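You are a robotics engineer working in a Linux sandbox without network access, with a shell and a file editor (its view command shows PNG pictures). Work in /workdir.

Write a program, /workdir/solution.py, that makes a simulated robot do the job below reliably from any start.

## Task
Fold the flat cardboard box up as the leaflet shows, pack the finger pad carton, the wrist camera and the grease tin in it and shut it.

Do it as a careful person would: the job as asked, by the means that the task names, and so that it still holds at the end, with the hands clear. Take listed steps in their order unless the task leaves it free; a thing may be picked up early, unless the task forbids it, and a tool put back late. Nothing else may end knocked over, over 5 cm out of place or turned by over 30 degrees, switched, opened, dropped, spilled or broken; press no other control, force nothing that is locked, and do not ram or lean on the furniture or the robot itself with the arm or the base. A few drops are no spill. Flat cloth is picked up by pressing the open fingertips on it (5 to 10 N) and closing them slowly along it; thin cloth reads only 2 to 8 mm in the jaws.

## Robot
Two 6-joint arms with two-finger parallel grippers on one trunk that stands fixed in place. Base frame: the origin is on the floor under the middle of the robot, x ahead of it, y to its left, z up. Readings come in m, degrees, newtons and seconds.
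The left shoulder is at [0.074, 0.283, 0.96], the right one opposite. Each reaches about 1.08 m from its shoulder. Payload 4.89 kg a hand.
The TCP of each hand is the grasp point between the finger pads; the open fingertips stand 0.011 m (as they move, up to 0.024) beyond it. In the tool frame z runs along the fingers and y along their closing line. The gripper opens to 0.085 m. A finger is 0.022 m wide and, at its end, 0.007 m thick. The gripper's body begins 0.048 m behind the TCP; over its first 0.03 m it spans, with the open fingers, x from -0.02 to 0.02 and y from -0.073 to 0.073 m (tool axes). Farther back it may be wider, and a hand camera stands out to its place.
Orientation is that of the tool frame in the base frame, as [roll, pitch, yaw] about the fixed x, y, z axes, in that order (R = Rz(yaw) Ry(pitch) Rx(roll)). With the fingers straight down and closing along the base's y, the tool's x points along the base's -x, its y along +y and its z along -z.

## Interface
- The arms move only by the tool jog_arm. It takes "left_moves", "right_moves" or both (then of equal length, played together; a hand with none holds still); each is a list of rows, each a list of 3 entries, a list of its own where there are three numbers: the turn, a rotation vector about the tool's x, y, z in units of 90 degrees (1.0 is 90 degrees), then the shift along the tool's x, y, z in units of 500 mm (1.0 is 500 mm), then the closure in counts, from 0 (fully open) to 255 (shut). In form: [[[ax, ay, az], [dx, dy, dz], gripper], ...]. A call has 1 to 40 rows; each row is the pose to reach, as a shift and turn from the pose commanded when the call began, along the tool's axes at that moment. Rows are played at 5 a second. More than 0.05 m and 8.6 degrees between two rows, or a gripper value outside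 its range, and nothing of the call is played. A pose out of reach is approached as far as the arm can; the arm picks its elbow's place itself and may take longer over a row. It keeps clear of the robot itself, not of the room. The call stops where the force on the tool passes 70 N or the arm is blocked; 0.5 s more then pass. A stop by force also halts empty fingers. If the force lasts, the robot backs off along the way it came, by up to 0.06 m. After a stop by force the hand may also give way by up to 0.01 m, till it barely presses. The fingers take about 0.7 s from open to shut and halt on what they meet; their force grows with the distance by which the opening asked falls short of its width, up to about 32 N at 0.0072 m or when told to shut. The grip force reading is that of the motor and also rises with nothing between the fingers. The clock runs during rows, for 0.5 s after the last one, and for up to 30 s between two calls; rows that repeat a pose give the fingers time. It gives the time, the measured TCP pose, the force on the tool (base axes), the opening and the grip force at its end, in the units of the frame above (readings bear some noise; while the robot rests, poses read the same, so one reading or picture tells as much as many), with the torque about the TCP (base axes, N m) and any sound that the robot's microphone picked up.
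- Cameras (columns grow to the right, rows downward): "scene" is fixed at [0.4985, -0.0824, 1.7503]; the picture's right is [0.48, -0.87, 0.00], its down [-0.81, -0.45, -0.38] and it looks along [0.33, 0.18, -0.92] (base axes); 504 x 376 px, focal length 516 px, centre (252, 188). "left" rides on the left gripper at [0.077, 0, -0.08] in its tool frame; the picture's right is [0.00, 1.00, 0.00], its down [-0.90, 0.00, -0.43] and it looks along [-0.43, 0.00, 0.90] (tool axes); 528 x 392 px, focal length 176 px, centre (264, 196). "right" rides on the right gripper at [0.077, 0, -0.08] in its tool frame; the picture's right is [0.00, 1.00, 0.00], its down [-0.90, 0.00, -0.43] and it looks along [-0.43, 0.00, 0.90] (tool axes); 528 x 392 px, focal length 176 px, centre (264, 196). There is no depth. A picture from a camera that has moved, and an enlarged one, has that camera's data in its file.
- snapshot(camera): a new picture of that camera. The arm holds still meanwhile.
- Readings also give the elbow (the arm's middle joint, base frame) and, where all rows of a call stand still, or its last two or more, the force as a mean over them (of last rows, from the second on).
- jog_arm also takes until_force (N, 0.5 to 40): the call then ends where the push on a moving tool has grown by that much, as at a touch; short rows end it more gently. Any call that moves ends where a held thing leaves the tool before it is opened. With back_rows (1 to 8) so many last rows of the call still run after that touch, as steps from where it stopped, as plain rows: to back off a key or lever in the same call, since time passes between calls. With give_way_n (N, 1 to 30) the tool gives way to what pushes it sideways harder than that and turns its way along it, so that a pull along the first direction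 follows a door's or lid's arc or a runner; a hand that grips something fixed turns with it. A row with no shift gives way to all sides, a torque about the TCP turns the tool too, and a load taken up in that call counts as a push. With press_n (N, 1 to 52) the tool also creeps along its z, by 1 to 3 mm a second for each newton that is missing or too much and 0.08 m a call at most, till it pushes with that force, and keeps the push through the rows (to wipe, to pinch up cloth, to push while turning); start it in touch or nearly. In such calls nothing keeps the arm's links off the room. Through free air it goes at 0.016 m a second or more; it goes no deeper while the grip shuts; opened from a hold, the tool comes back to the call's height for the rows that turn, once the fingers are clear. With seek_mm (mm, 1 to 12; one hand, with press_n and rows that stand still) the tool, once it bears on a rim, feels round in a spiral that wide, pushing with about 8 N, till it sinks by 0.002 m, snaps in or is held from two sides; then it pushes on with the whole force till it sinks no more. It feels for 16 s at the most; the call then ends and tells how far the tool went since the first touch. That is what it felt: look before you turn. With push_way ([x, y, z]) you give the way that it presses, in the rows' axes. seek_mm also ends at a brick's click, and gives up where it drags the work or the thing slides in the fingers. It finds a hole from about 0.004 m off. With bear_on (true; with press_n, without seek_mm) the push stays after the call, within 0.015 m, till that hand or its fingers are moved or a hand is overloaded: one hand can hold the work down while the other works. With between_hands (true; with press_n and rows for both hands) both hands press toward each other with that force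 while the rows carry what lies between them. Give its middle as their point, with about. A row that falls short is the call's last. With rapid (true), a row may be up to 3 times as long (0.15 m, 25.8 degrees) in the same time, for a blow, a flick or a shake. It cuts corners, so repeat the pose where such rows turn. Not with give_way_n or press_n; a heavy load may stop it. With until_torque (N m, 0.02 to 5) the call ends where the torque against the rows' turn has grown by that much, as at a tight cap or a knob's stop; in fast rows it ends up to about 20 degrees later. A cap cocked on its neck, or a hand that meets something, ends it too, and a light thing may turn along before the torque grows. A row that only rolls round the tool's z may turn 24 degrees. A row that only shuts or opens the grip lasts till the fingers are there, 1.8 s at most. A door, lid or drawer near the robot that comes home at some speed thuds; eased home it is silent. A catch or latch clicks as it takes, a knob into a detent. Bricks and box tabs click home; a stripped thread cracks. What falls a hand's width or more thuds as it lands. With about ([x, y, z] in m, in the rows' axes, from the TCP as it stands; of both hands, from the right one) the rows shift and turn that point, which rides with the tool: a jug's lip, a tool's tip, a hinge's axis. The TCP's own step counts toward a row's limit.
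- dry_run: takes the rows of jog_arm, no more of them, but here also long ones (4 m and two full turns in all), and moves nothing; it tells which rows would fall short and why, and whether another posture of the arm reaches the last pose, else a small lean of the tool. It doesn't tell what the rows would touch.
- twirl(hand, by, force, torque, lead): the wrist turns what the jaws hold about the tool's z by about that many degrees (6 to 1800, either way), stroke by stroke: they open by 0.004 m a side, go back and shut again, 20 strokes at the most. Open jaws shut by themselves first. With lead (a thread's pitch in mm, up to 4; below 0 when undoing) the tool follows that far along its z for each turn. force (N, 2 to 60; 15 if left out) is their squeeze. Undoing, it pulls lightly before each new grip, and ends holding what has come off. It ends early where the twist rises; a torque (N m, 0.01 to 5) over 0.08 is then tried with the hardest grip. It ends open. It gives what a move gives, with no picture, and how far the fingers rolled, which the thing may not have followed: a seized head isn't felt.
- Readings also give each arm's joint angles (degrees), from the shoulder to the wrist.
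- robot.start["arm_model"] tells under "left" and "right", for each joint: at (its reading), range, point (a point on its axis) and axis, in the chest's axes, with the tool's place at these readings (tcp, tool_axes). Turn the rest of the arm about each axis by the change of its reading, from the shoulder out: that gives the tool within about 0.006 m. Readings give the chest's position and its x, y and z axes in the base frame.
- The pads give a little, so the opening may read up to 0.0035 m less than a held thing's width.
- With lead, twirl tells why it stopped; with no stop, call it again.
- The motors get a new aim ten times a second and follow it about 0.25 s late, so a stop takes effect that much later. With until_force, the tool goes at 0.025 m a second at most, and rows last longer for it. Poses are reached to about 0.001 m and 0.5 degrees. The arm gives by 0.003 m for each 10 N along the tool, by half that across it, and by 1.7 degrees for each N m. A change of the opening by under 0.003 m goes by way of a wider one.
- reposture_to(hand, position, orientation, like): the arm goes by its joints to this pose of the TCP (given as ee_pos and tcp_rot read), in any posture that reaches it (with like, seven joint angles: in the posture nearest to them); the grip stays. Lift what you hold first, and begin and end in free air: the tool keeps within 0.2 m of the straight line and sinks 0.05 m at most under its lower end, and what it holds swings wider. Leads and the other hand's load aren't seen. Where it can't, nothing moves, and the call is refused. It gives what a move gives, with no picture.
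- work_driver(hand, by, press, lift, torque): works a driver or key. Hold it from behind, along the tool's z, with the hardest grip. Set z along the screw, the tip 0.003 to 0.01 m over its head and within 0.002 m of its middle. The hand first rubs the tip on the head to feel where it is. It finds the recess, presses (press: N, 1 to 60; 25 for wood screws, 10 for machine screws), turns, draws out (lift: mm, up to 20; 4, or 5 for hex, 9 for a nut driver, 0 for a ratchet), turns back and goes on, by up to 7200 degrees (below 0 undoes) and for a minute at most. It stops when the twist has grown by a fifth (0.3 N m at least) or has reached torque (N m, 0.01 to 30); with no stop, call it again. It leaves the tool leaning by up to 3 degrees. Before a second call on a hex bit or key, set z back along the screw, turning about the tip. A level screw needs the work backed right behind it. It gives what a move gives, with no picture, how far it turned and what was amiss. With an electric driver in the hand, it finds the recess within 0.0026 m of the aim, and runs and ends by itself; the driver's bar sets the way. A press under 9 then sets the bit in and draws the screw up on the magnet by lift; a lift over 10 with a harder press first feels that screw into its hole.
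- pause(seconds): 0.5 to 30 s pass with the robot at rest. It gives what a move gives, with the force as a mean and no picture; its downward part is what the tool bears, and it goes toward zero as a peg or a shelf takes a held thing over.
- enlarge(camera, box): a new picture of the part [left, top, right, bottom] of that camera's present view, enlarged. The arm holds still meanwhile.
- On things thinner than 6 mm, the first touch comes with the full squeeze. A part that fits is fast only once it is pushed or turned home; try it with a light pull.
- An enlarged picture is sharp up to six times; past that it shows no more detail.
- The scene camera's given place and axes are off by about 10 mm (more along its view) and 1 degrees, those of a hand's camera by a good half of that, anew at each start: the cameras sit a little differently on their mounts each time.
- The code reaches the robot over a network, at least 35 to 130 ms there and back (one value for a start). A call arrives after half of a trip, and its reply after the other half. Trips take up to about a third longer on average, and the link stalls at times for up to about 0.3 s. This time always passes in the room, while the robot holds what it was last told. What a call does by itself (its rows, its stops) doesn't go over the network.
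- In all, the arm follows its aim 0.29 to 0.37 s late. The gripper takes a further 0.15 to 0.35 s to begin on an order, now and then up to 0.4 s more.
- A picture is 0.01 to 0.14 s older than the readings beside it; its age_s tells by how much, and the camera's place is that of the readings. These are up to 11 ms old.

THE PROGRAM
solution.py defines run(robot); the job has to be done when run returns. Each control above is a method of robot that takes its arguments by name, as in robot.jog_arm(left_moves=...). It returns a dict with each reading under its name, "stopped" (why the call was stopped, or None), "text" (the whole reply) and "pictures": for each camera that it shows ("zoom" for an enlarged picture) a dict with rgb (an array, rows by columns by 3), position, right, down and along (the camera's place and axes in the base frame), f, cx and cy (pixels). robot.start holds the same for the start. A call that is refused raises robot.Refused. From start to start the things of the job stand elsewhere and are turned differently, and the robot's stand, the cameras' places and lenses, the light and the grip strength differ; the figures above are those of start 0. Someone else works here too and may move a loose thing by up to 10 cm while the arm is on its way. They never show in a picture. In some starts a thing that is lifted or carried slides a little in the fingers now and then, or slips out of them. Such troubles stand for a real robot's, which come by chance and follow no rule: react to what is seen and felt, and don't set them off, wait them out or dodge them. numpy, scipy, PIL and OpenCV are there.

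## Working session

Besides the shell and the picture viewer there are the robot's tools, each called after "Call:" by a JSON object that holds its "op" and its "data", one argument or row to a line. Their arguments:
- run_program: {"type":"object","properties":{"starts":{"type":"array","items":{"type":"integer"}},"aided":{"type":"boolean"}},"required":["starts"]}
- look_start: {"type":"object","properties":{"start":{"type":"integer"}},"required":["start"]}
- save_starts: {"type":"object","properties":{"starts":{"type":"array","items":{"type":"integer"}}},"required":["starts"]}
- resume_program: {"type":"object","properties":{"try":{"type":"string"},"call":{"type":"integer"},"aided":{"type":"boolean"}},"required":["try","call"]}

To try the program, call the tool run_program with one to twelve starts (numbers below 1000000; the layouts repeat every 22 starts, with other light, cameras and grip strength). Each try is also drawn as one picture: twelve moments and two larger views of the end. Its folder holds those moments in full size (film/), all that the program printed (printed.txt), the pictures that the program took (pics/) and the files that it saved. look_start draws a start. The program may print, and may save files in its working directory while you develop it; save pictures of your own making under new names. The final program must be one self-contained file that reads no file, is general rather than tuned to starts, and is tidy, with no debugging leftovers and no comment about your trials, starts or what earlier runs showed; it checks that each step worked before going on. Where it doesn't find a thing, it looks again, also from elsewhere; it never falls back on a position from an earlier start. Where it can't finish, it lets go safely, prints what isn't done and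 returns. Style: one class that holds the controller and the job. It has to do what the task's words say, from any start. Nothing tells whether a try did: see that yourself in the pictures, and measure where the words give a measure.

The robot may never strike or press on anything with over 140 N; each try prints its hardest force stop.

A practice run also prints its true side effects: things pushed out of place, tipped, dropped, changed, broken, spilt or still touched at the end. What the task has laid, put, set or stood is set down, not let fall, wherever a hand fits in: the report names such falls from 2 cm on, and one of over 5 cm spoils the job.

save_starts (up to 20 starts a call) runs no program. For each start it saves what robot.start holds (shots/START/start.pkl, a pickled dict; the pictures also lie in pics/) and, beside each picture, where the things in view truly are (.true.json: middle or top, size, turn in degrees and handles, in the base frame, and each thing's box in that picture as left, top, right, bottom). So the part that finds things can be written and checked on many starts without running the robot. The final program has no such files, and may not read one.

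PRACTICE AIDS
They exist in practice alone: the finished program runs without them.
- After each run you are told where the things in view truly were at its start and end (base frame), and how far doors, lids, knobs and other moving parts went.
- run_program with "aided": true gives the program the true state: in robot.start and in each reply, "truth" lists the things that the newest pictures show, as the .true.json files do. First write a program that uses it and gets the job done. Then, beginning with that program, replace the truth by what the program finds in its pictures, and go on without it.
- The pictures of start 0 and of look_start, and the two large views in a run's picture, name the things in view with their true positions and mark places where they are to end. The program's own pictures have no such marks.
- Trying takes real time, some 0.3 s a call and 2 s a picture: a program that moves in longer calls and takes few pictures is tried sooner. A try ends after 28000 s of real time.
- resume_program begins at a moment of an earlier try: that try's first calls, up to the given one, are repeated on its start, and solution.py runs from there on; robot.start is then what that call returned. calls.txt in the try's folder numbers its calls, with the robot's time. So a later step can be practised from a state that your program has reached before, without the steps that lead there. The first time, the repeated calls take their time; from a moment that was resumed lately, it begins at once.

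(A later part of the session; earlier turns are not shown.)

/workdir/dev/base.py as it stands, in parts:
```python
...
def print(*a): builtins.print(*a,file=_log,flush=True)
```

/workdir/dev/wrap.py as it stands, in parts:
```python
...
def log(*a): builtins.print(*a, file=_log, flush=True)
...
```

Call:
{"op": "run_program", "data": {
  "starts": [118,295,368,223,267,119,302,43],
  "aided": true
}}

```text
start 118: the program ran to its end; ended at 566 s after 398 calls; force stops 3, the hardest at 70 N; side effects: spares mailer lid is still touched; picture: runs/052_start118/film.png
truly, at the start (base frame, m): flat cardboard box middle [0.647, 0.025, 0.741], turned 54.0 degrees; finger pad carton middle [0.86, -0.116, 0.75], turned 45.0 degrees; flat cardboard box inside top [0.646, 0.026, 0.743], turned 54.0 degrees; wrist camera middle [0.802, -0.284, 0.749], turned -52.0 degrees; grease tin middle [1.026, -0.143, 0.749], turned 88.0 degrees; flat cardboard box back wall middle [0.555, 0.09, 0.741], turned to -0.0 degrees (shut 90.0, open 0.0); flat cardboard box lid middle [0.467, 0.153, 0.741], turned to 0.0 degrees (shut 90.0, open 0.0); flat cardboard box right back ear middle [0.624, 0.186, 0.741], turned to 0.0 degrees (shut 90.0, open 0.0); flat cardboard box right lid wing middle [0.527, 0.243, 0.741], turned to 0.0 degrees (shut 90.0, open 0.0); flat cardboard box left back ear middle [0.487, -0.006, 0.741], turned to 0.0 degrees (shut 90.0, open 0.0); flat cardboard box left lid wing middle [0.402, 0.068, 0.741], turned to 0.0 degrees (shut 90.0, open 0.0); flat cardboard box right side middle [0.716, 0.121, 0.741], turned to 0.0 degrees (shut 90.0, open 0.0); flat cardboard box lid flap middle [0.383, 0.213, 0.741], turned to 0.0 degrees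 (shut 90.0, open 0.0); flat cardboard box left side middle [0.578, -0.072, 0.741], turned to 0.0 degrees (shut 90.0, open 0.0); box leaflet middle [0.808, 0.312, 0.873], turned -36.0 degrees; flat cardboard box front wall middle [0.739, -0.041, 0.741], turned to -0.0 degrees (shut 90.0, open 0.0)
truly, at the end (base frame, m): flat cardboard box middle [0.654, 0.027, 0.742], turned 54.0 degrees; finger pad carton middle [0.86, -0.116, 0.75], turned 45.0 degrees; flat cardboard box inside top [0.652, 0.028, 0.743], turned 54.0 degrees; wrist camera middle [0.802, -0.284, 0.749], turned -52.0 degrees; grease tin middle [1.026, -0.143, 0.749], turned 88.0 degrees; flat cardboard box lid middle [0.474, 0.155, 0.741], turned to 0.1 degrees (shut 90.0, open 0.0); flat cardboard box lid flap middle [0.39, 0.216, 0.742], turned to 1.2 degrees (shut 90.0, open 0.0); flat cardboard box back wall middle [0.562, 0.092, 0.741], turned to -0.1 degrees (shut 90.0, open 0.0); flat cardboard box right lid wing middle [0.534, 0.245, 0.742], turned to 0.5 degrees (shut 90.0, open 0.0); flat cardboard box left lid wing middle [0.408, 0.07, 0.742], turned to 0.5 degrees (shut 90.0, open 0.0); flat cardboard box right back ear middle [0.631, 0.188, 0.742], turned to -0.0 degrees (shut 90.0, open 0.0); flat cardboard box left back ear middle [0.494, -0.004, 0.742], turned to -0.0 degrees (shut 90.0, open 0.0); flat cardboard box right side middle [0.723, 0.123, 0.742], turned to 0.0 degrees (shut 90.0, open 0.0); flat cardboard box left side middle [0.585, -0.07, 0.742], turned to -0.0 degrees (shut 90.0, open 0.0); flat cardboard box front wall middle [0.746, -0.039, 0.742], turned to 0.0 degrees (shut 90.0, open 0.0); flat cardboard box right front ear middle [0.814, 0.057, 0.741], turned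 to 0.0 degrees (shut 90.0, open 0.0)
truly, parts that move: flat cardboard box back wall turns from 90 (shut) to 0 (open) degrees: -0 at the start, -0.1 to -0 on the way, -0.1 at the end; flat cardboard box lid turns from 90 (shut) to 0 (open) degrees: 0 at the start, 0 to 0.1 on the way, 0.1 at the end; flat cardboard box right back ear turns from 90 (shut) to 0 (open) degrees: 0 at the start, 0 to 0 on the way, -0 at the end; flat cardboard box right lid wing turns from 90 (shut) to 0 (open) degrees: 0 at the start, 0 to 0.5 on the way, 0.5 at the end; flat cardboard box left back ear turns from 90 (shut) to 0 (open) degrees: 0 at the start, 0 to 0 on the way, -0 at the end; flat cardboard box left lid wing turns from 90 (shut) to 0 (open) degrees: 0 at the start, 0 to 0.5 on the way, 0.5 at the end; flat cardboard box right side turns from 90 (shut) to 0 (open) degrees: 0 at the start, 0 to 0 on the way, 0 at the end; flat cardboard box lid flap turns from 90 (shut) to 0 (open) degrees: 0 at the start, 0 to 1.7 on the way, 1.2 at the end

start 295: the program ran to its end; ended at 605 s after 423 calls; force stops 0; side effects: spares mailer lid is still touched; picture: runs/052_start295/film.png
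truly, at the start (base frame, m): flat cardboard box middle [0.7, 0.063, 0.741], turned 39.0 degrees; finger pad carton middle [0.887, -0.147, 0.75], turned 82.0 degrees; flat cardboard box inside top [0.699, 0.064, 0.743], turned 39.0 degrees; wrist camera middle [0.827, -0.286, 0.749], turned -62.0 degrees; grease tin middle [0.739, -0.181, 0.749], turned -148.0 degrees; flat cardboard box right back ear middle [0.72, 0.225, 0.741], turned to 0.0 degrees (shut 90.0, open 0.0); flat cardboard box back wall middle [0.629, 0.151, 0.741], turned to -0.0 degrees (shut 90.0, open 0.0); flat cardboard box right lid wing middle [0.641, 0.305, 0.741], turned to 0.0 degrees (shut 90.0, open 0.0); flat cardboard box right side middle [0.792, 0.138, 0.741], turned to 0.0 degrees (shut 90.0, open 0.0); flat cardboard box lid middle [0.56, 0.234, 0.741], turned to 0.0 degrees (shut 90.0, open 0.0); box leaflet middle [0.954, 0.23, 0.873], turned -47.0 degrees; flat cardboard box left back ear middle [0.538, 0.075, 0.741], turned to 0.0 degrees (shut 90.0, open 0.0); flat cardboard box left lid wing middle [0.475, 0.169, 0.741], turned to 0.0 degrees (shut 90.0, open 0.0); flat cardboard box right front ear middle [0.863, 0.051, 0.741], turned to -0.0 degrees (shut 90.0, open 0.0); flat cardboard box lid flap middle [0.495, 0.314, 0.741], turned to 0.0 degrees (shut 90.0, open 0.0); flat cardboard box left side middle [0.609, -0.012, 0.741], turned to 0.0 degrees (shut 90.0, open 0.0)
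truly, at the end (base frame, m): flat cardboard box middle [0.697, 0.07, 0.742], turned 39.0 degrees; finger pad carton middle [0.887, -0.147, 0.75], turned 82.0 degrees; wrist camera middle [0.827, -0.286, 0.749], turned -62.0 degrees; grease tin middle [0.739, -0.181, 0.749], turned -148.0 degrees; flat cardboard box lid middle [0.557, 0.241, 0.741], turned to 0.1 degrees (shut 90.0, open 0.0); flat cardboard box lid flap middle [0.491, 0.32, 0.742], turned to 1.6 degrees (shut 90.0, open 0.0); flat cardboard box back wall middle [0.625, 0.157, 0.741], turned to -0.1 degrees (shut 90.0, open 0.0); flat cardboard box right lid wing middle [0.638, 0.312, 0.742], turned to 0.5 degrees (shut 90.0, open 0.0); flat cardboard box left lid wing middle [0.471, 0.175, 0.742], turned to 0.5 degrees (shut 90.0, open 0.0); flat cardboard box right back ear middle [0.717, 0.231, 0.742], turned to -0.0 degrees (shut 90.0, open 0.0); flat cardboard box left back ear middle [0.535, 0.082, 0.742], turned to -0.0 degrees (shut 90.0, open 0.0); flat cardboard box right side middle [0.788, 0.145, 0.742], turned to -0.0 degrees (shut 90.0, open 0.0); flat cardboard box left side middle [0.606, -0.005, 0.742], turned to -0.0 degrees (shut 90.0, open 0.0); flat cardboard box front wall middle [0.769, -0.018, 0.741], turned to 0.0 degrees (shut 90.0, open 0.0); flat cardboard box right front ear middle [0.86, 0.058, 0.741], turned to 0.0 degrees (shut 90.0, open 0.0); flat cardboard box wall top middle [0.788, -0.041, 0.741], turned to -0.0 degrees (shut 90.0, open 0.0)
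truly, parts that move: flat cardboard box right back ear turns from 90 (shut) to 0 (open) degrees: 0 at the start, 0 to 0.1 on the way, -0 at the end; flat cardboard box back wall turns from 90 (shut) to 0 (open) degrees: -0 at the start, -0.1 to -0 on the way, -0.1 at the end; flat cardboard box right lid wing turns from 90 (shut) to 0 (open) degrees: 0 at the start, 0 to 0.5 on the way, 0.5 at the end; flat cardboard box right side turns from 90 (shut) to 0 (open) degrees: 0 at the start, 0 to 0 on the way, -0 at the end; flat cardboard box lid turns from 90 (shut) to 0 (open) degrees: 0 at the start, 0 to 0.1 on the way, 0.1 at the end; flat cardboard box left back ear turns from 90 (shut) to 0 (open) degrees: 0 at the start, 0 to 0.1 on the way, -0 at the end; flat cardboard box left lid wing turns from 90 (shut) to 0 (open) degrees: 0 at the start, 0 to 0.5 on the way, 0.5 at the end; flat cardboard box right front ear turns from 90 (shut) to 0 (open) degrees: -0 at the start, -0 to -0 on the way, 0 at the end

start 368: the program ran to its end; ended at 634 s after 433 calls; force stops 3, the hardest at 70 N; side effects: spares mailer lid is still touched; picture: runs/052_start368/film.png
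truly, at the start (base frame, m): flat cardboard box middle [0.697, 0.033, 0.741], turned 58.0 degrees; finger pad carton middle [0.902, -0.166, 0.75], turned -19.0 degrees; flat cardboard box inside top [0.695, 0.034, 0.743], turned 58.0 degrees; wrist camera middle [0.821, -0.265, 0.749], turned -61.0 degrees; grease tin middle [0.695, -0.214, 0.749], turned -88.0 degrees; flat cardboard box right back ear middle [0.664, 0.193, 0.741], turned to 0.0 degrees (shut 90.0, open 0.0); flat cardboard box right lid wing middle [0.563, 0.244, 0.741], turned to 0.0 degrees (shut 90.0, open 0.0); flat cardboard box back wall middle [0.601, 0.093, 0.741], turned to -0.0 degrees (shut 90.0, open 0.0); flat cardboard box right side middle [0.759, 0.134, 0.741], turned to 0.0 degrees (shut 90.0, open 0.0); flat cardboard box lid middle [0.509, 0.15, 0.741], turned to 0.0 degrees (shut 90.0, open 0.0); flat cardboard box lid flap middle [0.421, 0.205, 0.741], turned to 0.0 degrees (shut 90.0, open 0.0); flat cardboard box left lid wing middle [0.449, 0.061, 0.741], turned to 0.0 degrees (shut 90.0, open 0.0); flat cardboard box left back ear middle [0.539, -0.007, 0.741], turned to 0.0 degrees (shut 90.0, open 0.0); flat cardboard box right front ear middle [0.855, 0.074, 0.741], turned to -0.0 degrees (shut 90.0, open 0.0); box leaflet middle [0.984, 0.141, 0.873], turned -62.0 degrees; flat cardboard box left side middle [0.634, -0.067, 0.741], turned to 0.0 degrees (shut 90.0, open 0.0)
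truly, at the end (base frame, m): flat cardboard box middle [0.692, 0.053, 0.742], turned 59.0 degrees; finger pad carton middle [0.902, -0.166, 0.75], turned -19.0 degrees; flat cardboard box inside top [0.691, 0.054, 0.743], turned 59.0 degrees; wrist camera middle [0.821, -0.265, 0.749], turned -61.0 degrees; grease tin middle [0.695, -0.214, 0.749], turned -88.0 degrees; flat cardboard box lid middle [0.503, 0.168, 0.741], turned to 0.1 degrees (shut 90.0, open 0.0); flat cardboard box lid flap middle [0.415, 0.221, 0.742], turned to 1.3 degrees (shut 90.0, open 0.0); flat cardboard box back wall middle [0.596, 0.111, 0.741], turned to -0.1 degrees (shut 90.0, open 0.0); flat cardboard box right lid wing middle [0.556, 0.261, 0.742], turned to 0.5 degrees (shut 90.0, open 0.0); flat cardboard box left lid wing middle [0.445, 0.077, 0.742], turned to 0.5 degrees (shut 90.0, open 0.0); flat cardboard box right back ear middle [0.657, 0.212, 0.742], turned to -0.0 degrees (shut 90.0, open 0.0); flat cardboard box left back ear middle [0.535, 0.01, 0.742], turned to 0.0 degrees (shut 90.0, open 0.0); flat cardboard box right side middle [0.754, 0.154, 0.742], turned to 0.0 degrees (shut 90.0, open 0.0); flat cardboard box left side middle [0.631, -0.048, 0.742], turned to -0.0 degrees (shut 90.0, open 0.0); flat cardboard box front wall middle [0.789, -0.006, 0.742], turned to 0.0 degrees (shut 90.0, open 0.0); flat cardboard box right front ear middle [0.85, 0.095, 0.741], turned to 0.0 degrees (shut 90.0, open 0.0)
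truly, parts that move: flat cardboard box right back ear turns from 90 (shut) to 0 (open) degrees: 0 at the start, 0 to 0 on the way, -0 at the end; flat cardboard box right lid wing turns from 90 (shut) to 0 (open) degrees: 0 at the start, 0 to 0.5 on the way, 0.5 at the end; flat cardboard box back wall turns from 90 (shut) to 0 (open) degrees: -0 at the start, -0.1 to -0 on the way, -0.1 at the end; flat cardboard box right side turns from 90 (shut) to 0 (open) degrees: 0 at the start, 0 to 0 on the way, 0 at the end; flat cardboard box lid turns from 90 (shut) to 0 (open) degrees: 0 at the start, 0 to 0.1 on the way, 0.1 at the end; flat cardboard box lid flap turns from 90 (shut) to 0 (open) degrees: 0 at the start, 0 to 1.7 on the way, 1.3 at the end; flat cardboard box left lid wing turns from 90 (shut) to 0 (open) degrees: 0 at the start, 0 to 0.5 on the way, 0.5 at the end; flat cardboard box left back ear turns from 90 (shut) to 0 (open) degrees: 0 at the start, 0 to 0.2 on the way, 0 at the end

start 223: the program ran to its end; ended at 631 s after 425 calls; force stops 1, the hardest at 70 N; side effects: spares mailer lid is still touched; picture: runs/052_start223/film.png
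truly, at the start (base frame, m): flat cardboard box middle [0.772, 0.081, 0.741], turned 64.0 degrees; finger pad carton middle [0.981, -0.083, 0.75], turned 68.0 degrees; flat cardboard box inside top [0.771, 0.082, 0.743], turned 64.0 degrees; wrist camera middle [0.902, -0.266, 0.749], turned 57.0 degrees; grease tin middle [1.084, -0.146, 0.749], turned 161.0 degrees; flat cardboard box lid middle [0.574, 0.18, 0.741], turned to 0.0 degrees (shut 90.0, open 0.0); flat cardboard box left lid wing middle [0.523, 0.085, 0.741], turned to 0.0 degrees (shut 90.0, open 0.0); flat cardboard box lid flap middle [0.481, 0.225, 0.741], turned to 0.0 degrees (shut 90.0, open 0.0); flat cardboard box back wall middle [0.671, 0.132, 0.741], turned to -0.0 degrees (shut 90.0, open 0.0); flat cardboard box left back ear middle [0.619, 0.025, 0.741], turned to 0.0 degrees (shut 90.0, open 0.0); flat cardboard box right lid wing middle [0.619, 0.277, 0.741], turned to 0.0 degrees (shut 90.0, open 0.0); flat cardboard box right back ear middle [0.724, 0.237, 0.741], turned to 0.0 degrees (shut 90.0, open 0.0); flat cardboard box left side middle [0.72, -0.025, 0.741], turned to 0.0 degrees (shut 90.0, open 0.0); flat cardboard box right side middle [0.825, 0.187, 0.741], turned to 0.0 degrees (shut 90.0, open 0.0)
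truly, at the end (base frame, m): flat cardboard box middle [0.748, 0.123, 0.742], turned 65.0 degrees; finger pad carton middle [0.981, -0.083, 0.75], turned 68.0 degrees; flat cardboard box inside top [0.747, 0.123, 0.743], turned 65.0 degrees; wrist camera middle [0.902, -0.266, 0.749], turned 57.0 degrees; grease tin middle [1.084, -0.146, 0.749], turned 161.0 degrees; flat cardboard box lid middle [0.548, 0.217, 0.741], turned to 0.1 degrees (shut 90.0, open 0.0); flat cardboard box lid flap middle [0.454, 0.261, 0.742], turned to 0.6 degrees (shut 90.0, open 0.0); flat cardboard box back wall middle [0.646, 0.171, 0.741], turned to -0.1 degrees (shut 90.0, open 0.0); flat cardboard box right lid wing middle [0.591, 0.316, 0.742], turned to 0.5 degrees (shut 90.0, open 0.0); flat cardboard box left lid wing middle [0.499, 0.121, 0.742], turned to 0.5 degrees (shut 90.0, open 0.0); flat cardboard box right back ear middle [0.697, 0.277, 0.742], turned to -0.0 degrees (shut 90.0, open 0.0); flat cardboard box left back ear middle [0.596, 0.064, 0.742], turned to -0.0 degrees (shut 90.0, open 0.0); flat cardboard box right side middle [0.798, 0.23, 0.742], turned to -0.0 degrees (shut 90.0, open 0.0); flat cardboard box left side middle [0.698, 0.016, 0.742], turned to 0.0 degrees (shut 90.0, open 0.0); flat cardboard box front wall middle [0.851, 0.074, 0.742], turned to 0.0 degrees (shut 90.0, open 0.0); flat cardboard box right front ear middle [0.9, 0.181, 0.741], turned to 0.0 degrees (shut 90.0, open 0.0)
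truly, parts that move: flat cardboard box lid turns from 90 (shut) to 0 (open) degrees: 0 at the start, 0 to 0.1 on the way, 0.1 at the end; flat cardboard box left lid wing turns from 90 (shut) to 0 (open) degrees: 0 at the start, 0 to 0.5 on the way, 0.5 at the end; flat cardboard box lid flap turns from 90 (shut) to 0 (open) degrees: 0 at the start, 0 to 1.6 on the way, 0.6 at the end; flat cardboard box back wall turns from 90 (shut) to 0 (open) degrees: -0 at the start, -0.1 to -0 on the way, -0.1 at the end; flat cardboard box left back ear turns from 90 (shut) to 0 (open) degrees: 0 at the start, 0 to 0.1 on the way, -0 at the end; flat cardboard box right lid wing turns from 90 (shut) to 0 (open) degrees: 0 at the start, 0 to 0.5 on the way, 0.5 at the end; flat cardboard box right back ear turns from 90 (shut) to 0 (open) degrees: 0 at the start, 0 to 0.1 on the way, -0 at the end; flat cardboard box left side turns from 90 (shut) to 0 (open) degrees: 0 at the start, 0 to 0.1 on the way, 0 at the end

start 267: the program ran to its end; ended at 650 s after 422 calls; force stops 0; side effects: spares mailer lid is still touched; picture: runs/052_start267/film.png
truly, at the start (base frame, m): flat cardboard box middle [0.772, 0.081, 0.741], turned 64.0 degrees; finger pad carton middle [0.981, -0.083, 0.75], turned 68.0 degrees; flat cardboard box inside top [0.771, 0.082, 0.743], turned 64.0 degrees; wrist camera middle [0.902, -0.266, 0.749], turned 57.0 degrees; grease tin middle [1.084, -0.146, 0.749], turned 161.0 degrees; flat cardboard box right back ear middle [0.724, 0.237, 0.741], turned to 0.0 degrees (shut 90.0, open 0.0); flat cardboard box right lid wing middle [0.619, 0.277, 0.741], turned to 0.0 degrees (shut 90.0, open 0.0); flat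 cardboard box back wall middle [0.671, 0.132, 0.741], turned to -0.0 degrees (shut 90.0, open 0.0); flat cardboard box lid middle [0.574, 0.18, 0.741], turned to 0.0 degrees (shut 90.0, open 0.0); flat cardboard box right side middle [0.825, 0.187, 0.741], turned to 0.0 degrees (shut 90.0, open 0.0); flat cardboard box lid flap middle [0.481, 0.225, 0.741], turned to 0.0 degrees (shut 90.0, open 0.0); flat cardboard box left lid wing middle [0.523, 0.085, 0.741], turned to 0.0 degrees (shut 90.0, open 0.0); flat cardboard box left back ear middle [0.619, 0.025, 0.741], turned to 0.0 degrees (shut 90.0, open 0.0); flat cardboard box right front ear middle [0.925, 0.137, 0.741], turned to -0.0 degrees (shut 90.0, open 0.0); flat cardboard box left side middle [0.72, -0.025, 0.741], turned to 0.0 degrees (shut 90.0, open 0.0); flat cardboard box front wall middle [0.874, 0.031, 0.741], turned to -0.0 degrees (shut 90.0, open 0.0)
truly, at the end (base frame, m): flat cardboard box middle [0.742, 0.124, 0.742], turned 65.0 degrees; finger pad carton middle [0.981, -0.083, 0.75], turned 68.0 degrees; flat cardboard box inside top [0.74, 0.124, 0.743], turned 65.0 degrees; wrist camera middle [0.902, -0.266, 0.749], turned 57.0 degrees; grease tin middle [1.084, -0.146, 0.749], turned 161.0 degrees; flat cardboard box lid middle [0.542, 0.218, 0.741], turned to 0.1 degrees (shut 90.0, open 0.0); flat cardboard box lid flap middle [0.448, 0.262, 0.742], turned to 0.2 degrees (shut 90.0, open 0.0); flat cardboard box back wall middle [0.639, 0.172, 0.741], turned to -0.1 degrees (shut 90.0, open 0.0); flat cardboard box right lid wing middle [0.584, 0.317, 0.742], turned to 0.5 degrees (shut 90.0, open 0.0); flat cardboard box left lid wing middle [0.493, 0.122, 0.742], turned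 to 0.5 degrees (shut 90.0, open 0.0); flat cardboard box right back ear middle [0.69, 0.278, 0.742], turned to -0.0 degrees (shut 90.0, open 0.0); flat cardboard box left back ear middle [0.59, 0.065, 0.742], turned to 0.0 degrees (shut 90.0, open 0.0); flat cardboard box right side middle [0.792, 0.231, 0.742], turned to 0.1 degrees (shut 90.0, open 0.0); flat cardboard box left side middle [0.692, 0.017, 0.742], turned to 0.0 degrees (shut 90.0, open 0.0); flat cardboard box front wall middle [0.845, 0.075, 0.742], turned to 0.0 degrees (shut 90.0, open 0.0); flat cardboard box right front ear middle [0.894, 0.183, 0.742], turned to 0.1 degrees (shut 90.0, open 0.0)
truly, parts that move: flat cardboard box right back ear turns from 90 (shut) to 0 (open) degrees: 0 at the start, 0 to 0.1 on the way, -0 at the end; flat cardboard box right lid wing turns from 90 (shut) to 0 (open) degrees: 0 at the start, 0 to 0.5 on the way, 0.5 at the end; flat cardboard box back wall turns from 90 (shut) to 0 (open) degrees: -0 at the start, -0.1 to -0 on the way, -0.1 at the end; flat cardboard box lid turns from 90 (shut) to 0 (open) degrees: 0 at the start, 0 to 0.1 on the way, 0.1 at the end; flat cardboard box right side turns from 90 (shut) to 0 (open) degrees: 0 at the start, 0 to 0.2 on the way, 0.1 at the end; flat cardboard box lid flap turns from 90 (shut) to 0 (open) degrees: 0 at the start, 0 to 1.6 on the way, 0.2 at the end; flat cardboard box left lid wing turns from 90 (shut) to 0 (open) degrees: 0 at the start, 0 to 0.5 on the way, 0.5 at the end; flat cardboard box left back ear turns from 90 (shut) to 0 (open) degrees: 0 at the start, 0 to 0.2 on the way, 0 at the end

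start 119: the program ran to its end; ended at 629 s after 421 calls; force stops 0; side effects: spares mailer lid is still touched; picture: runs/052_start119/film.png
truly, at the start (base frame, m): flat cardboard box middle [0.7, 0.063, 0.741], turned 39.0 degrees; finger pad carton middle [0.887, -0.147, 0.75], turned 82.0 degrees; flat cardboard box inside top [0.699, 0.064, 0.743], turned 39.0 degrees; wrist camera middle [0.826, -0.286, 0.749], turned -62.0 degrees; grease tin middle [0.739, -0.181, 0.749], turned -148.0 degrees; flat cardboard box right back ear middle [0.72, 0.225, 0.741], turned to 0.0 degrees (shut 90.0, open 0.0); flat cardboard box right lid wing middle [0.641, 0.305, 0.741], turned to 0.0 degrees (shut 90.0, open 0.0); flat cardboard box back wall middle [0.629, 0.15, 0.741], turned to -0.0 degrees (shut 90.0, open 0.0); flat cardboard box lid middle [0.56, 0.234, 0.741], turned to 0.0 degrees (shut 90.0, open 0.0); flat cardboard box right side middle [0.792, 0.138, 0.741], turned to 0.0 degrees (shut 90.0, open 0.0); box leaflet middle [0.954, 0.23, 0.873], turned -47.0 degrees; flat cardboard box lid flap middle [0.495, 0.314, 0.741], turned to 0.0 degrees (shut 90.0, open 0.0); flat cardboard box left back ear middle [0.538, 0.075, 0.741], turned to 0.0 degrees (shut 90.0, open 0.0); flat cardboard box left lid wing middle [0.475, 0.169, 0.741], turned to 0.0 degrees (shut 90.0, open 0.0); flat cardboard box right front ear middle [0.863, 0.05, 0.741], turned to -0.0 degrees (shut 90.0, open 0.0); flat cardboard box left side middle [0.609, -0.012, 0.741], turned to 0.0 degrees (shut 90.0, open 0.0)
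truly, at the end (base frame, m): flat cardboard box middle [0.695, 0.071, 0.742], turned 39.0 degrees; finger pad carton middle [0.887, -0.147, 0.75], turned 82.0 degrees; flat cardboard box inside top [0.694, 0.072, 0.743], turned 39.0 degrees; wrist camera middle [0.826, -0.286, 0.749], turned -62.0 degrees; grease tin middle [0.739, -0.181, 0.749], turned -148.0 degrees; flat cardboard box lid middle [0.555, 0.242, 0.741], turned to 0.1 degrees (shut 90.0, open 0.0); flat cardboard box lid flap middle [0.489, 0.322, 0.742], turned to 0.4 degrees (shut 90.0, open 0.0); flat cardboard box back wall middle [0.623, 0.159, 0.741], turned to -0.1 degrees (shut 90.0, open 0.0); flat cardboard box left lid wing middle [0.469, 0.177, 0.742], turned to 0.5 degrees (shut 90.0, open 0.0); flat cardboard box right lid wing middle [0.636, 0.313, 0.742], turned to 0.5 degrees (shut 90.0, open 0.0); flat cardboard box left back ear middle [0.532, 0.083, 0.742], turned to -0.0 degrees (shut 90.0, open 0.0); flat cardboard box right back ear middle [0.715, 0.233, 0.742], turned to -0.0 degrees (shut 90.0, open 0.0); flat cardboard box left side middle [0.603, -0.004, 0.742], turned to -0.0 degrees (shut 90.0, open 0.0); flat cardboard box right side middle [0.786, 0.145, 0.742], turned to -0.0 degrees (shut 90.0, open 0.0); flat cardboard box front wall middle [0.766, -0.017, 0.741], turned to 0.0 degrees (shut 90.0, open 0.0); flat cardboard box left front ear middle [0.675, -0.091, 0.741], turned to 0.0 degrees (shut 90.0, open 0.0)
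truly, parts that move: flat cardboard box right back ear turns from 90 (shut) to 0 (open) degrees: 0 at the start, 0 to 0.1 on the way, -0 at the end; flat cardboard box right lid wing turns from 90 (shut) to 0 (open) degrees: 0 at the start, 0 to 0.5 on the way, 0.5 at the end; flat cardboard box back wall turns from 90 (shut) to 0 (open) degrees: -0 at the start, -0.1 to -0 on the way, -0.1 at the end; flat cardboard box lid turns from 90 (shut) to 0 (open) degrees: 0 at the start, 0 to 0.1 on the way, 0.1 at the end; flat cardboard box right side turns from 90 (shut) to 0 (open) degrees: 0 at the start, 0 to 0 on the way, -0 at the end; flat cardboard box lid flap turns from 90 (shut) to 0 (open) degrees: 0 at the start, 0 to 1.3 on the way, 0.4 at the end; flat cardboard box left back ear turns from 90 (shut) to 0 (open) degrees: 0 at the start, 0 to 0.1 on the way, -0 at the end; flat cardboard box left lid wing turns from 90 (shut) to 0 (open) degrees: 0 at the start, 0 to 0.5 on the way, 0.5 at the end

start 302: the program ran to its end; ended at 647 s after 430 calls; force stops 3, the hardest at 70 N; side effects: spares mailer lid is still touched; picture: runs/052_start302/film.png
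truly, at the start (base frame, m): flat cardboard box middle [0.697, 0.033, 0.741], turned 58.0 degrees; finger pad carton middle [0.902, -0.166, 0.75], turned -19.0 degrees; flat cardboard box inside top [0.695, 0.034, 0.743], turned 58.0 degrees; wrist camera middle [0.821, -0.265, 0.749], turned -61.0 degrees; grease tin middle [0.695, -0.214, 0.749], turned -88.0 degrees; flat cardboard box right back ear middle [0.664, 0.193, 0.741], turned to 0.0 degrees (shut 90.0, open 0.0); flat cardboard box right lid wing middle [0.563, 0.244, 0.741], turned to 0.0 degrees (shut 90.0, open 0.0); flat cardboard box back wall middle [0.601, 0.093, 0.741], turned to -0.0 degrees (shut 90.0, open 0.0); flat cardboard box lid middle [0.509, 0.15, 0.741], turned to 0.0 degrees (shut 90.0, open 0.0); flat cardboard box right side middle [0.759, 0.134, 0.741], turned to 0.0 degrees (shut 90.0, open 0.0); flat cardboard box lid flap middle [0.421, 0.205, 0.741], turned to 0.0 degrees (shut 90.0, open 0.0); flat cardboard box left lid wing middle [0.449, 0.061, 0.741], turned to 0.0 degrees (shut 90.0, open 0.0); flat cardboard box left back ear middle [0.539, -0.007, 0.741], turned to 0.0 degrees (shut 90.0, open 0.0); flat cardboard box left front ear middle [0.73, -0.126, 0.741], turned to -0.0 degrees (shut 90.0, open 0.0); flat cardboard box right front ear middle [0.855, 0.074, 0.741], turned to -0.0 degrees (shut 90.0, open 0.0); flat cardboard box left side middle [0.634, -0.067, 0.741], turned to 0.0 degrees (shut 90.0, open 0.0)
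truly, at the end (base frame, m): flat cardboard box middle [0.692, 0.054, 0.742], turned 59.0 degrees; finger pad carton middle [0.902, -0.166, 0.75], turned -19.0 degrees; wrist camera middle [0.821, -0.265, 0.749], turned -61.0 degrees; grease tin middle [0.695, -0.214, 0.749], turned -88.0 degrees; flat cardboard box lid middle [0.503, 0.169, 0.741], turned to 0.1 degrees (shut 90.0, open 0.0); flat cardboard box lid flap middle [0.415, 0.223, 0.742], turned to 0.3 degrees (shut 90.0, open 0.0); flat cardboard box back wall middle [0.595, 0.113, 0.741], turned to -0.1 degrees (shut 90.0, open 0.0); flat cardboard box right lid wing middle [0.556, 0.263, 0.742], turned to 0.5 degrees (shut 90.0, open 0.0); flat cardboard box left lid wing middle [0.444, 0.079, 0.742], turned to 0.5 degrees (shut 90.0, open 0.0); flat cardboard box right back ear middle [0.657, 0.214, 0.742], turned to -0.0 degrees (shut 90.0, open 0.0); flat cardboard box left back ear middle [0.535, 0.012, 0.742], turned to -0.0 degrees (shut 90.0, open 0.0); flat cardboard box right side middle [0.754, 0.155, 0.741], turned to 0.0 degrees (shut 90.0, open 0.0); flat cardboard box left side middle [0.631, -0.047, 0.742], turned to -0.0 degrees (shut 90.0, open 0.0); flat cardboard box front wall middle [0.789, -0.004, 0.742], turned to 0.0 degrees (shut 90.0, open 0.0); flat cardboard box right front ear middle [0.85, 0.097, 0.741], turned to 0.0 degrees (shut 90.0, open 0.0); flat cardboard box wall top middle [0.815, -0.02, 0.742], turned to -0.0 degrees (shut 90.0, open 0.0)
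truly, parts that move: flat cardboard box right back ear turns from 90 (shut) to 0 (open) degrees: 0 at the start, 0 to 0.1 on the way, -0 at the end; flat cardboard box right lid wing turns from 90 (shut) to 0 (open) degrees: 0 at the start, 0 to 0.5 on the way, 0.5 at the end; flat cardboard box back wall turns from 90 (shut) to 0 (open) degrees: -0 at the start, -0.1 to -0 on the way, -0.1 at the end; flat cardboard box lid turns from 90 (shut) to 0 (open) degrees: 0 at the start, 0 to 0.1 on the way, 0.1 at the end; flat cardboard box right side turns from 90 (shut) to 0 (open) degrees: 0 at the start, 0 to 0 on the way, 0 at the end; flat cardboard box lid flap turns from 90 (shut) to 0 (open) degrees: 0 at the start, 0 to 1.7 on the way, 0.3 at the end; flat cardboard box left lid wing turns from 90 (shut) to 0 (open) degrees: 0 at the start, 0 to 0.5 on the way, 0.5 at the end; flat cardboard box left back ear turns from 90 (shut) to 0 (open) degrees: 0 at the start, 0 to 0.1 on the way, -0 at the end

start 43: the program ran to its end; ended at 628 s after 427 calls; force stops 0; side effects: spares mailer lid is still touched; picture: runs/052_start43/film.png
truly, at the start (base frame, m): flat cardboard box middle [0.623, 0.107, 0.741], turned 67.0 degrees; finger pad carton middle [0.741, -0.111, 0.75], turned 101.0 degrees; flat cardboard box inside top [0.622, 0.107, 0.743], turned 67.0 degrees; wrist camera middle [0.94, 0.07, 0.749], turned 158.0 degrees; grease tin middle [0.876, 0.01, 0.749], turned -156.0 degrees; flat cardboard box right back ear middle [0.567, 0.26, 0.741], turned to 0.0 degrees (shut 90.0, open 0.0); housing ring middle [0.986, -0.322, 0.755], turned -45.0 degrees; tennis ball middle [0.923, -0.113, 0.777], turned -9.0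 degrees; flat cardboard box left front ear middle [0.68, -0.046, 0.741], turned to -0.0 degrees (shut 90.0, open 0.0); flat cardboard box right lid wing middle [0.46, 0.295, 0.741], turned to 0.0 degrees (shut 90.0, open 0.0); flat cardboard box right side middle [0.67, 0.215, 0.741], turned to 0.0 degrees (shut 90.0, open 0.0); odds dish middle [0.923, -0.113, 0.753], turned -9.0 degrees; box leaflet middle [0.927, 0.363, 0.873], turned -36.0 degrees; flat cardboard box back wall middle [0.519, 0.152, 0.741], turned to -0.0 degrees (shut 90.0, open 0.0); flat cardboard box right front ear middle [0.773, 0.17, 0.741], turned to -0.0 degrees (shut 90.0, open 0.0); flat cardboard box lid middle [0.42, 0.195, 0.741], turned to -0.0 degrees (shut 90.0, open 0.0)
truly, at the end (base frame, m): flat cardboard box middle [0.654, 0.198, 0.742], turned 71.0 degrees; finger pad carton middle [0.741, -0.111, 0.75], turned 101.0 degrees; flat cardboard box inside top [0.652, 0.198, 0.743], turned 71.0 degrees; wrist camera middle [0.94, 0.07, 0.749], turned 158.0 degrees; grease tin middle [0.876, 0.01, 0.749], turned -156.0 degrees; flat cardboard box lid middle [0.445, 0.271, 0.741], turned to 0.1 degrees (shut 90.0, open 0.0); flat cardboard box lid flap middle [0.347, 0.305, 0.742], turned to 1.3 degrees (shut 90.0, open 0.0); flat cardboard box back wall middle [0.547, 0.235, 0.741], turned to -0.1 degrees (shut 90.0, open 0.0); flat cardboard box right lid wing middle [0.477, 0.373, 0.742], turned to 0.6 degrees (shut 90.0, open 0.0); flat cardboard box left lid wing middle [0.406, 0.17, 0.742], turned to 0.5 degrees (shut 90.0, open 0.0); flat cardboard box right back ear middle [0.587, 0.346, 0.742], turned to 0.1 degrees (shut 90.0, open 0.0); flat cardboard box left back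 ear middle [0.508, 0.123, 0.742], turned to 0.1 degrees (shut 90.0, open 0.0); flat cardboard box right side middle [0.693, 0.309, 0.742], turned to 0.1 degrees (shut 90.0, open 0.0); flat cardboard box left side middle [0.615, 0.086, 0.742], turned to 0.1 degrees (shut 90.0, open 0.0); flat cardboard box front wall middle [0.761, 0.16, 0.742], turned to 0.0 degrees (shut 90.0, open 0.0); flat cardboard box right front ear middle [0.799, 0.272, 0.742], turned to -0.0 degrees (shut 90.0, open 0.0)
truly, parts that move: flat cardboard box right back ear turns from 90 (shut) to 0 (open) degrees: 0 at the start, 0 to 0.2 on the way, 0.1 at the end; flat cardboard box left front ear turns from 90 (shut) to 0 (open) degrees: -0 at the start, -0 to -0 on the way, 0 at the end; flat cardboard box right lid wing turns from 90 (shut) to 0 (open) degrees: 0 at the start, 0 to 0.6 on the way, 0.6 at the end; flat cardboard box right side turns from 90 (shut) to 0 (open) degrees: 0 at the start, 0 to 0.2 on the way, 0.1 at the end; flat cardboard box back wall turns from 90 (shut) to 0 (open) degrees: -0 at the start, -0.1 to -0 on the way, -0.1 at the end; flat cardboard box right front ear turns from 90 (shut) to 0 (open) degrees: -0 at the start, -0 to -0 on the way, -0 at the end; flat cardboard box lid turns from 90 (shut) to 0 (open) degrees: -0 at the start, -0 to 0.1 on the way, 0.1 at the end; flat cardboard box lid flap turns from 90 (shut) to 0 (open) degrees: 0 at the start, 0 to 1.7 on the way, 1.3 at the end
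```

```bash
cd /workdir; grep -h STOP runs/052_*/log.txt; cat > tools/fl.py <<'EOF'
import re,glob,sys,numpy as np
np.set_printoptions(precision=1,suppress=True,linewidth=200)
R=[]
for f in glob.glob('runs/%s_*/log.txt'%sys.argv[1]):
    for l in open(f):
        if l.startswith('T '): R.append([float(x) for x in re.findall(r'(?<![zf])-?\d+\.?\d*',l.split('STOP')[0])]+['STOP' in l])
R=np.array(R)
for m in np.unique(R[:,1]):
    for felt in(0,1):
        r=R[(R[:,1]==m)&(R[:,3]==felt)]
        if len(r): ok=r[r[:,-1]==0];print('mode',m,'felt',felt,len(r),'stops',r[:,-1].sum(),'\n  ins,felt,z0,f0,z1,f1,x,y,z,fx,fy,fz',ok[:,2:-1].mean(0),'\n  sd',ok[:,2:-1].std(0))
EOF
python tools/fl.py 052; grep "^T" runs/052_start118/log.txt | head -12
```

```text
T 0 mode 0 ins 13 felt 1 z0 0.2 f0 0.5 z1 0.2 f1 0.5 [ 24.  358.3  -0. ] [-0.8 -0.3  3.6] STOP row 5 
T 1 mode 1 ins 13 felt 0 z0 0.0 f0 -0.3 z1 -0.1 f1 3.4 [ 24.4 360.7  -0. ] [-1.4  1.8  6.7] STOP row 4 
T 20 mode 0 ins 21 felt 1 z0 0.1 f0 0.2 z1 0.1 f1 0.2 [-16.9 357.2   0.1] [-1.3 -0.2  2.1] STOP row 5 
T 44 mode 0 ins 43 felt 1 z0 0.3 f0 0.2 z1 0.3 f1 0.2 [-27.1 358.1  -0.2] [0.3 1.3 4.2] STOP row 5 
T 37 mode 1 ins 31 felt 0 z0 0.0 f0 -0.4 z1 -0.2 f1 5.5 [-23.2 363.2  -0.2] [-0.6  1.   4.6] STOP row 4 
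T 48 mode 0 ins 24 felt 1 z0 0.1 f0 -0.8 z1 0.1 f1 -0.8 [ 15.1 361.2  -0.1] [-0.4  0.2  0.1] STOP row 4 
T 56 mode 0 ins 21 felt 1 z0 -0.1 f0 3.4 z1 -0.1 f1 3.4 [ 27.7 360.7  -0.2] [0.  0.7 1.8] STOP row 4 
T 28 mode 0 ins 32 felt 1 z0 -0.0 f0 1.2 z1 -0.0 f1 1.2 [-16.5 357.7  -0. ] [-0.9  1.1  3.7] STOP row 5 
T 33 mode 1 ins 30 felt 1 z0 0.1 f0 -0.7 z1 0.7 f1 0.6 [ -0.9 357.1  -0.2] [0.8 1.3 2.4] STOP row 5 
T 36 mode 0 ins 33 felt 1 z0 -0.3 f0 1.4 z1 -0.3 f1 1.4 [-14.9 355.8  -0.1] [0.9 0.9 1.5] STOP row 5 
mode 0.0 felt 0 12 stops 0.0 
  ins,felt,z0,f0,z1,f1,x,y,z,fx,fy,fz [ 27.1   0.    0.    1.3   0.    1.2   1.6 358.2   0.1   0.5  13.7   2.6] 
  sd [ 9.2  0.   0.   1.   0.4  0.9 20.3  1.   0.3  1.7  2.6  1.9]
mode 0.0 felt 1 116 stops 7.0 
  ins,felt,z0,f0,z1,f1,x,y,z,fx,fy,fz [ 25.8   1.    0.    0.9   0.    0.9   0.1 357.9  -0.    0.5  13.6   5.1] 
  sd [ 7.4  0.   0.2  1.1  0.2  1.1 19.8  0.7  0.1  1.9  2.4  2.1]
mode 1.0 felt 0 15 stops 2.0 
  ins,felt,z0,f0,z1,f1,x,y,z,fx,fy,fz [ 25.5   0.    0.    1.2   0.1   0.4   3.8 358.    0.2  -0.7  13.5   3.1] 
  sd [ 8.6  0.   0.   1.6  0.3  1.1 22.5  1.2  0.3  1.5  2.7  2.1]
mode 1.0 felt 1 113 stops 1.0 
  ins,felt,z0,f0,z1,f1,x,y,z,fx,fy,fz [ 26.1   1.    0.    0.8   0.5   0.1  -0.2 357.7   0.5   0.7  12.8   2.5] 
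  sd [ 7.6  0.   0.2  1.1  0.4  0.6 19.5  0.7  0.5  1.4  2.4  1.7]
mode 2.0 felt 0 11 stops 0.0 
  ins,felt,z0,f0,z1,f1,x,y,z,fx,fy,fz [ 23.7   0.    0.    1.    0.4   0.    5.  357.7   0.5   1.4  11.7   1.3] 
  sd [ 6.6  0.   0.   1.3  0.3  0.8 19.4  0.9  0.6  2.   2.2  1.6]
mode 2.0 felt 1 117 stops 0.0 
  ins,felt,z0,f0,z1,f1,x,y,z,fx,fy,fz [ 26.2   1.    0.    0.8   0.8   0.   -0.3 357.7   0.5   0.8  12.7   2.4] 
  sd [ 7.8  0.   0.2  1.   0.5  0.5 19.8  0.8  0.5  1.6  2.5  1.8]
mode 3.0 felt 0 11 stops 0.0 
  ins,felt,z0,f0,z1,f1,x,y,z,fx,fy,fz [ 26.4   0.    0.    0.8   0.8  -0.1  -1.6 357.9   0.4   1.3  13.4   1.6] 
  sd [ 6.6  0.   0.   1.2  0.5  0.6 18.6  0.8  0.4  1.2  2.   1.5]
mode 3.0 felt 1 117 stops 0.0 
  ins,felt,z0,f0,z1,f1,x,y,z,fx,fy,fz [ 26.    1.    0.    0.6   1.2   0.1   0.4 357.6   0.7   0.8  12.6   2.1] 
  sd [ 7.8  0.   0.2  1.1  0.5  0.5 20.   0.8  0.5  1.6  2.4  1.6]
T 0 mode 0 ins 13 felt 1 z0 0.2 f0 0.5 z1 0.2 f1 0.5 [ 24.  358.3  -0. ] [-0.8 -0.3  3.6] STOP row 5 
T 1 mode 1 ins 13 felt 0 z0 0.0 f0 -0.3 z1 -0.1 f1 3.4 [ 24.4 360.7  -0. ] [-1.4  1.8  6.7] STOP row 4 
T 2 mode 2 ins 13 felt 1 z0 -0.0 f0 -0.1 z1 1.1 f1 0.6 [ 23.5 357.1  -0. ] [-1.6 11.2  5.5] ok
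T 3 mode 3 ins 13 felt 1 z0 0.3 f0 0.4 z1 1.4 f1 -0.5 [ 24.  357.    1.2] [ 1.7 11.6  4.6] ok
T 4 mode 0 ins 15 felt 1 z0 -0.0 f0 2.6 z1 -0.0 f1 2.6 [ 11.6 357.    0.1] [-0.4 13.5  5.5] ok
T 5 mode 1 ins 15 felt 1 z0 -0.1 f0 1.8 z1 0.3 f1 0.6 [ 12.  357.    0.6] [0.7 9.8 1.9] ok
T 6 mode 2 ins 15 felt 1 z0 0.1 f0 0.0 z1 0.9 f1 -0.6 [ 12.1 356.9   0.3] [-0.4 12.3  2.3] ok
T 7 mode 3 ins 15 felt 1 z0 -0.2 f0 1.5 z1 0.5 f1 0.1 [ 12.6 356.9   0.3] [ 0.4 13.1  2.3] ok
T 8 mode 0 ins 14 felt 1 z0 -0.1 f0 4.5 z1 -0.1 f1 4.5 [ 21.1 356.8  -0.1] [ 1.2 14.   7.5] ok
T 9 mode 1 ins 14 felt 1 z0 -0.0 f0 1.3 z1 0.7 f1 -0.7 [ 21.1 356.6   0.3] [ 2.7 11.6  1.6] ok
T 10 mode 2 ins 14 felt 1 z0 -0.2 f0 1.6 z1 0.8 f1 0.7 [ 21.6 356.7  -0. ] [ 2.  11.3  1.7] ok
T 11 mode 3 ins 14 felt 1 z0 -0.0 f0 0.1 z1 1.9 f1 0.4 [ 21.2 356.8  -0. ] [0.3 9.1 1.6] ok
```

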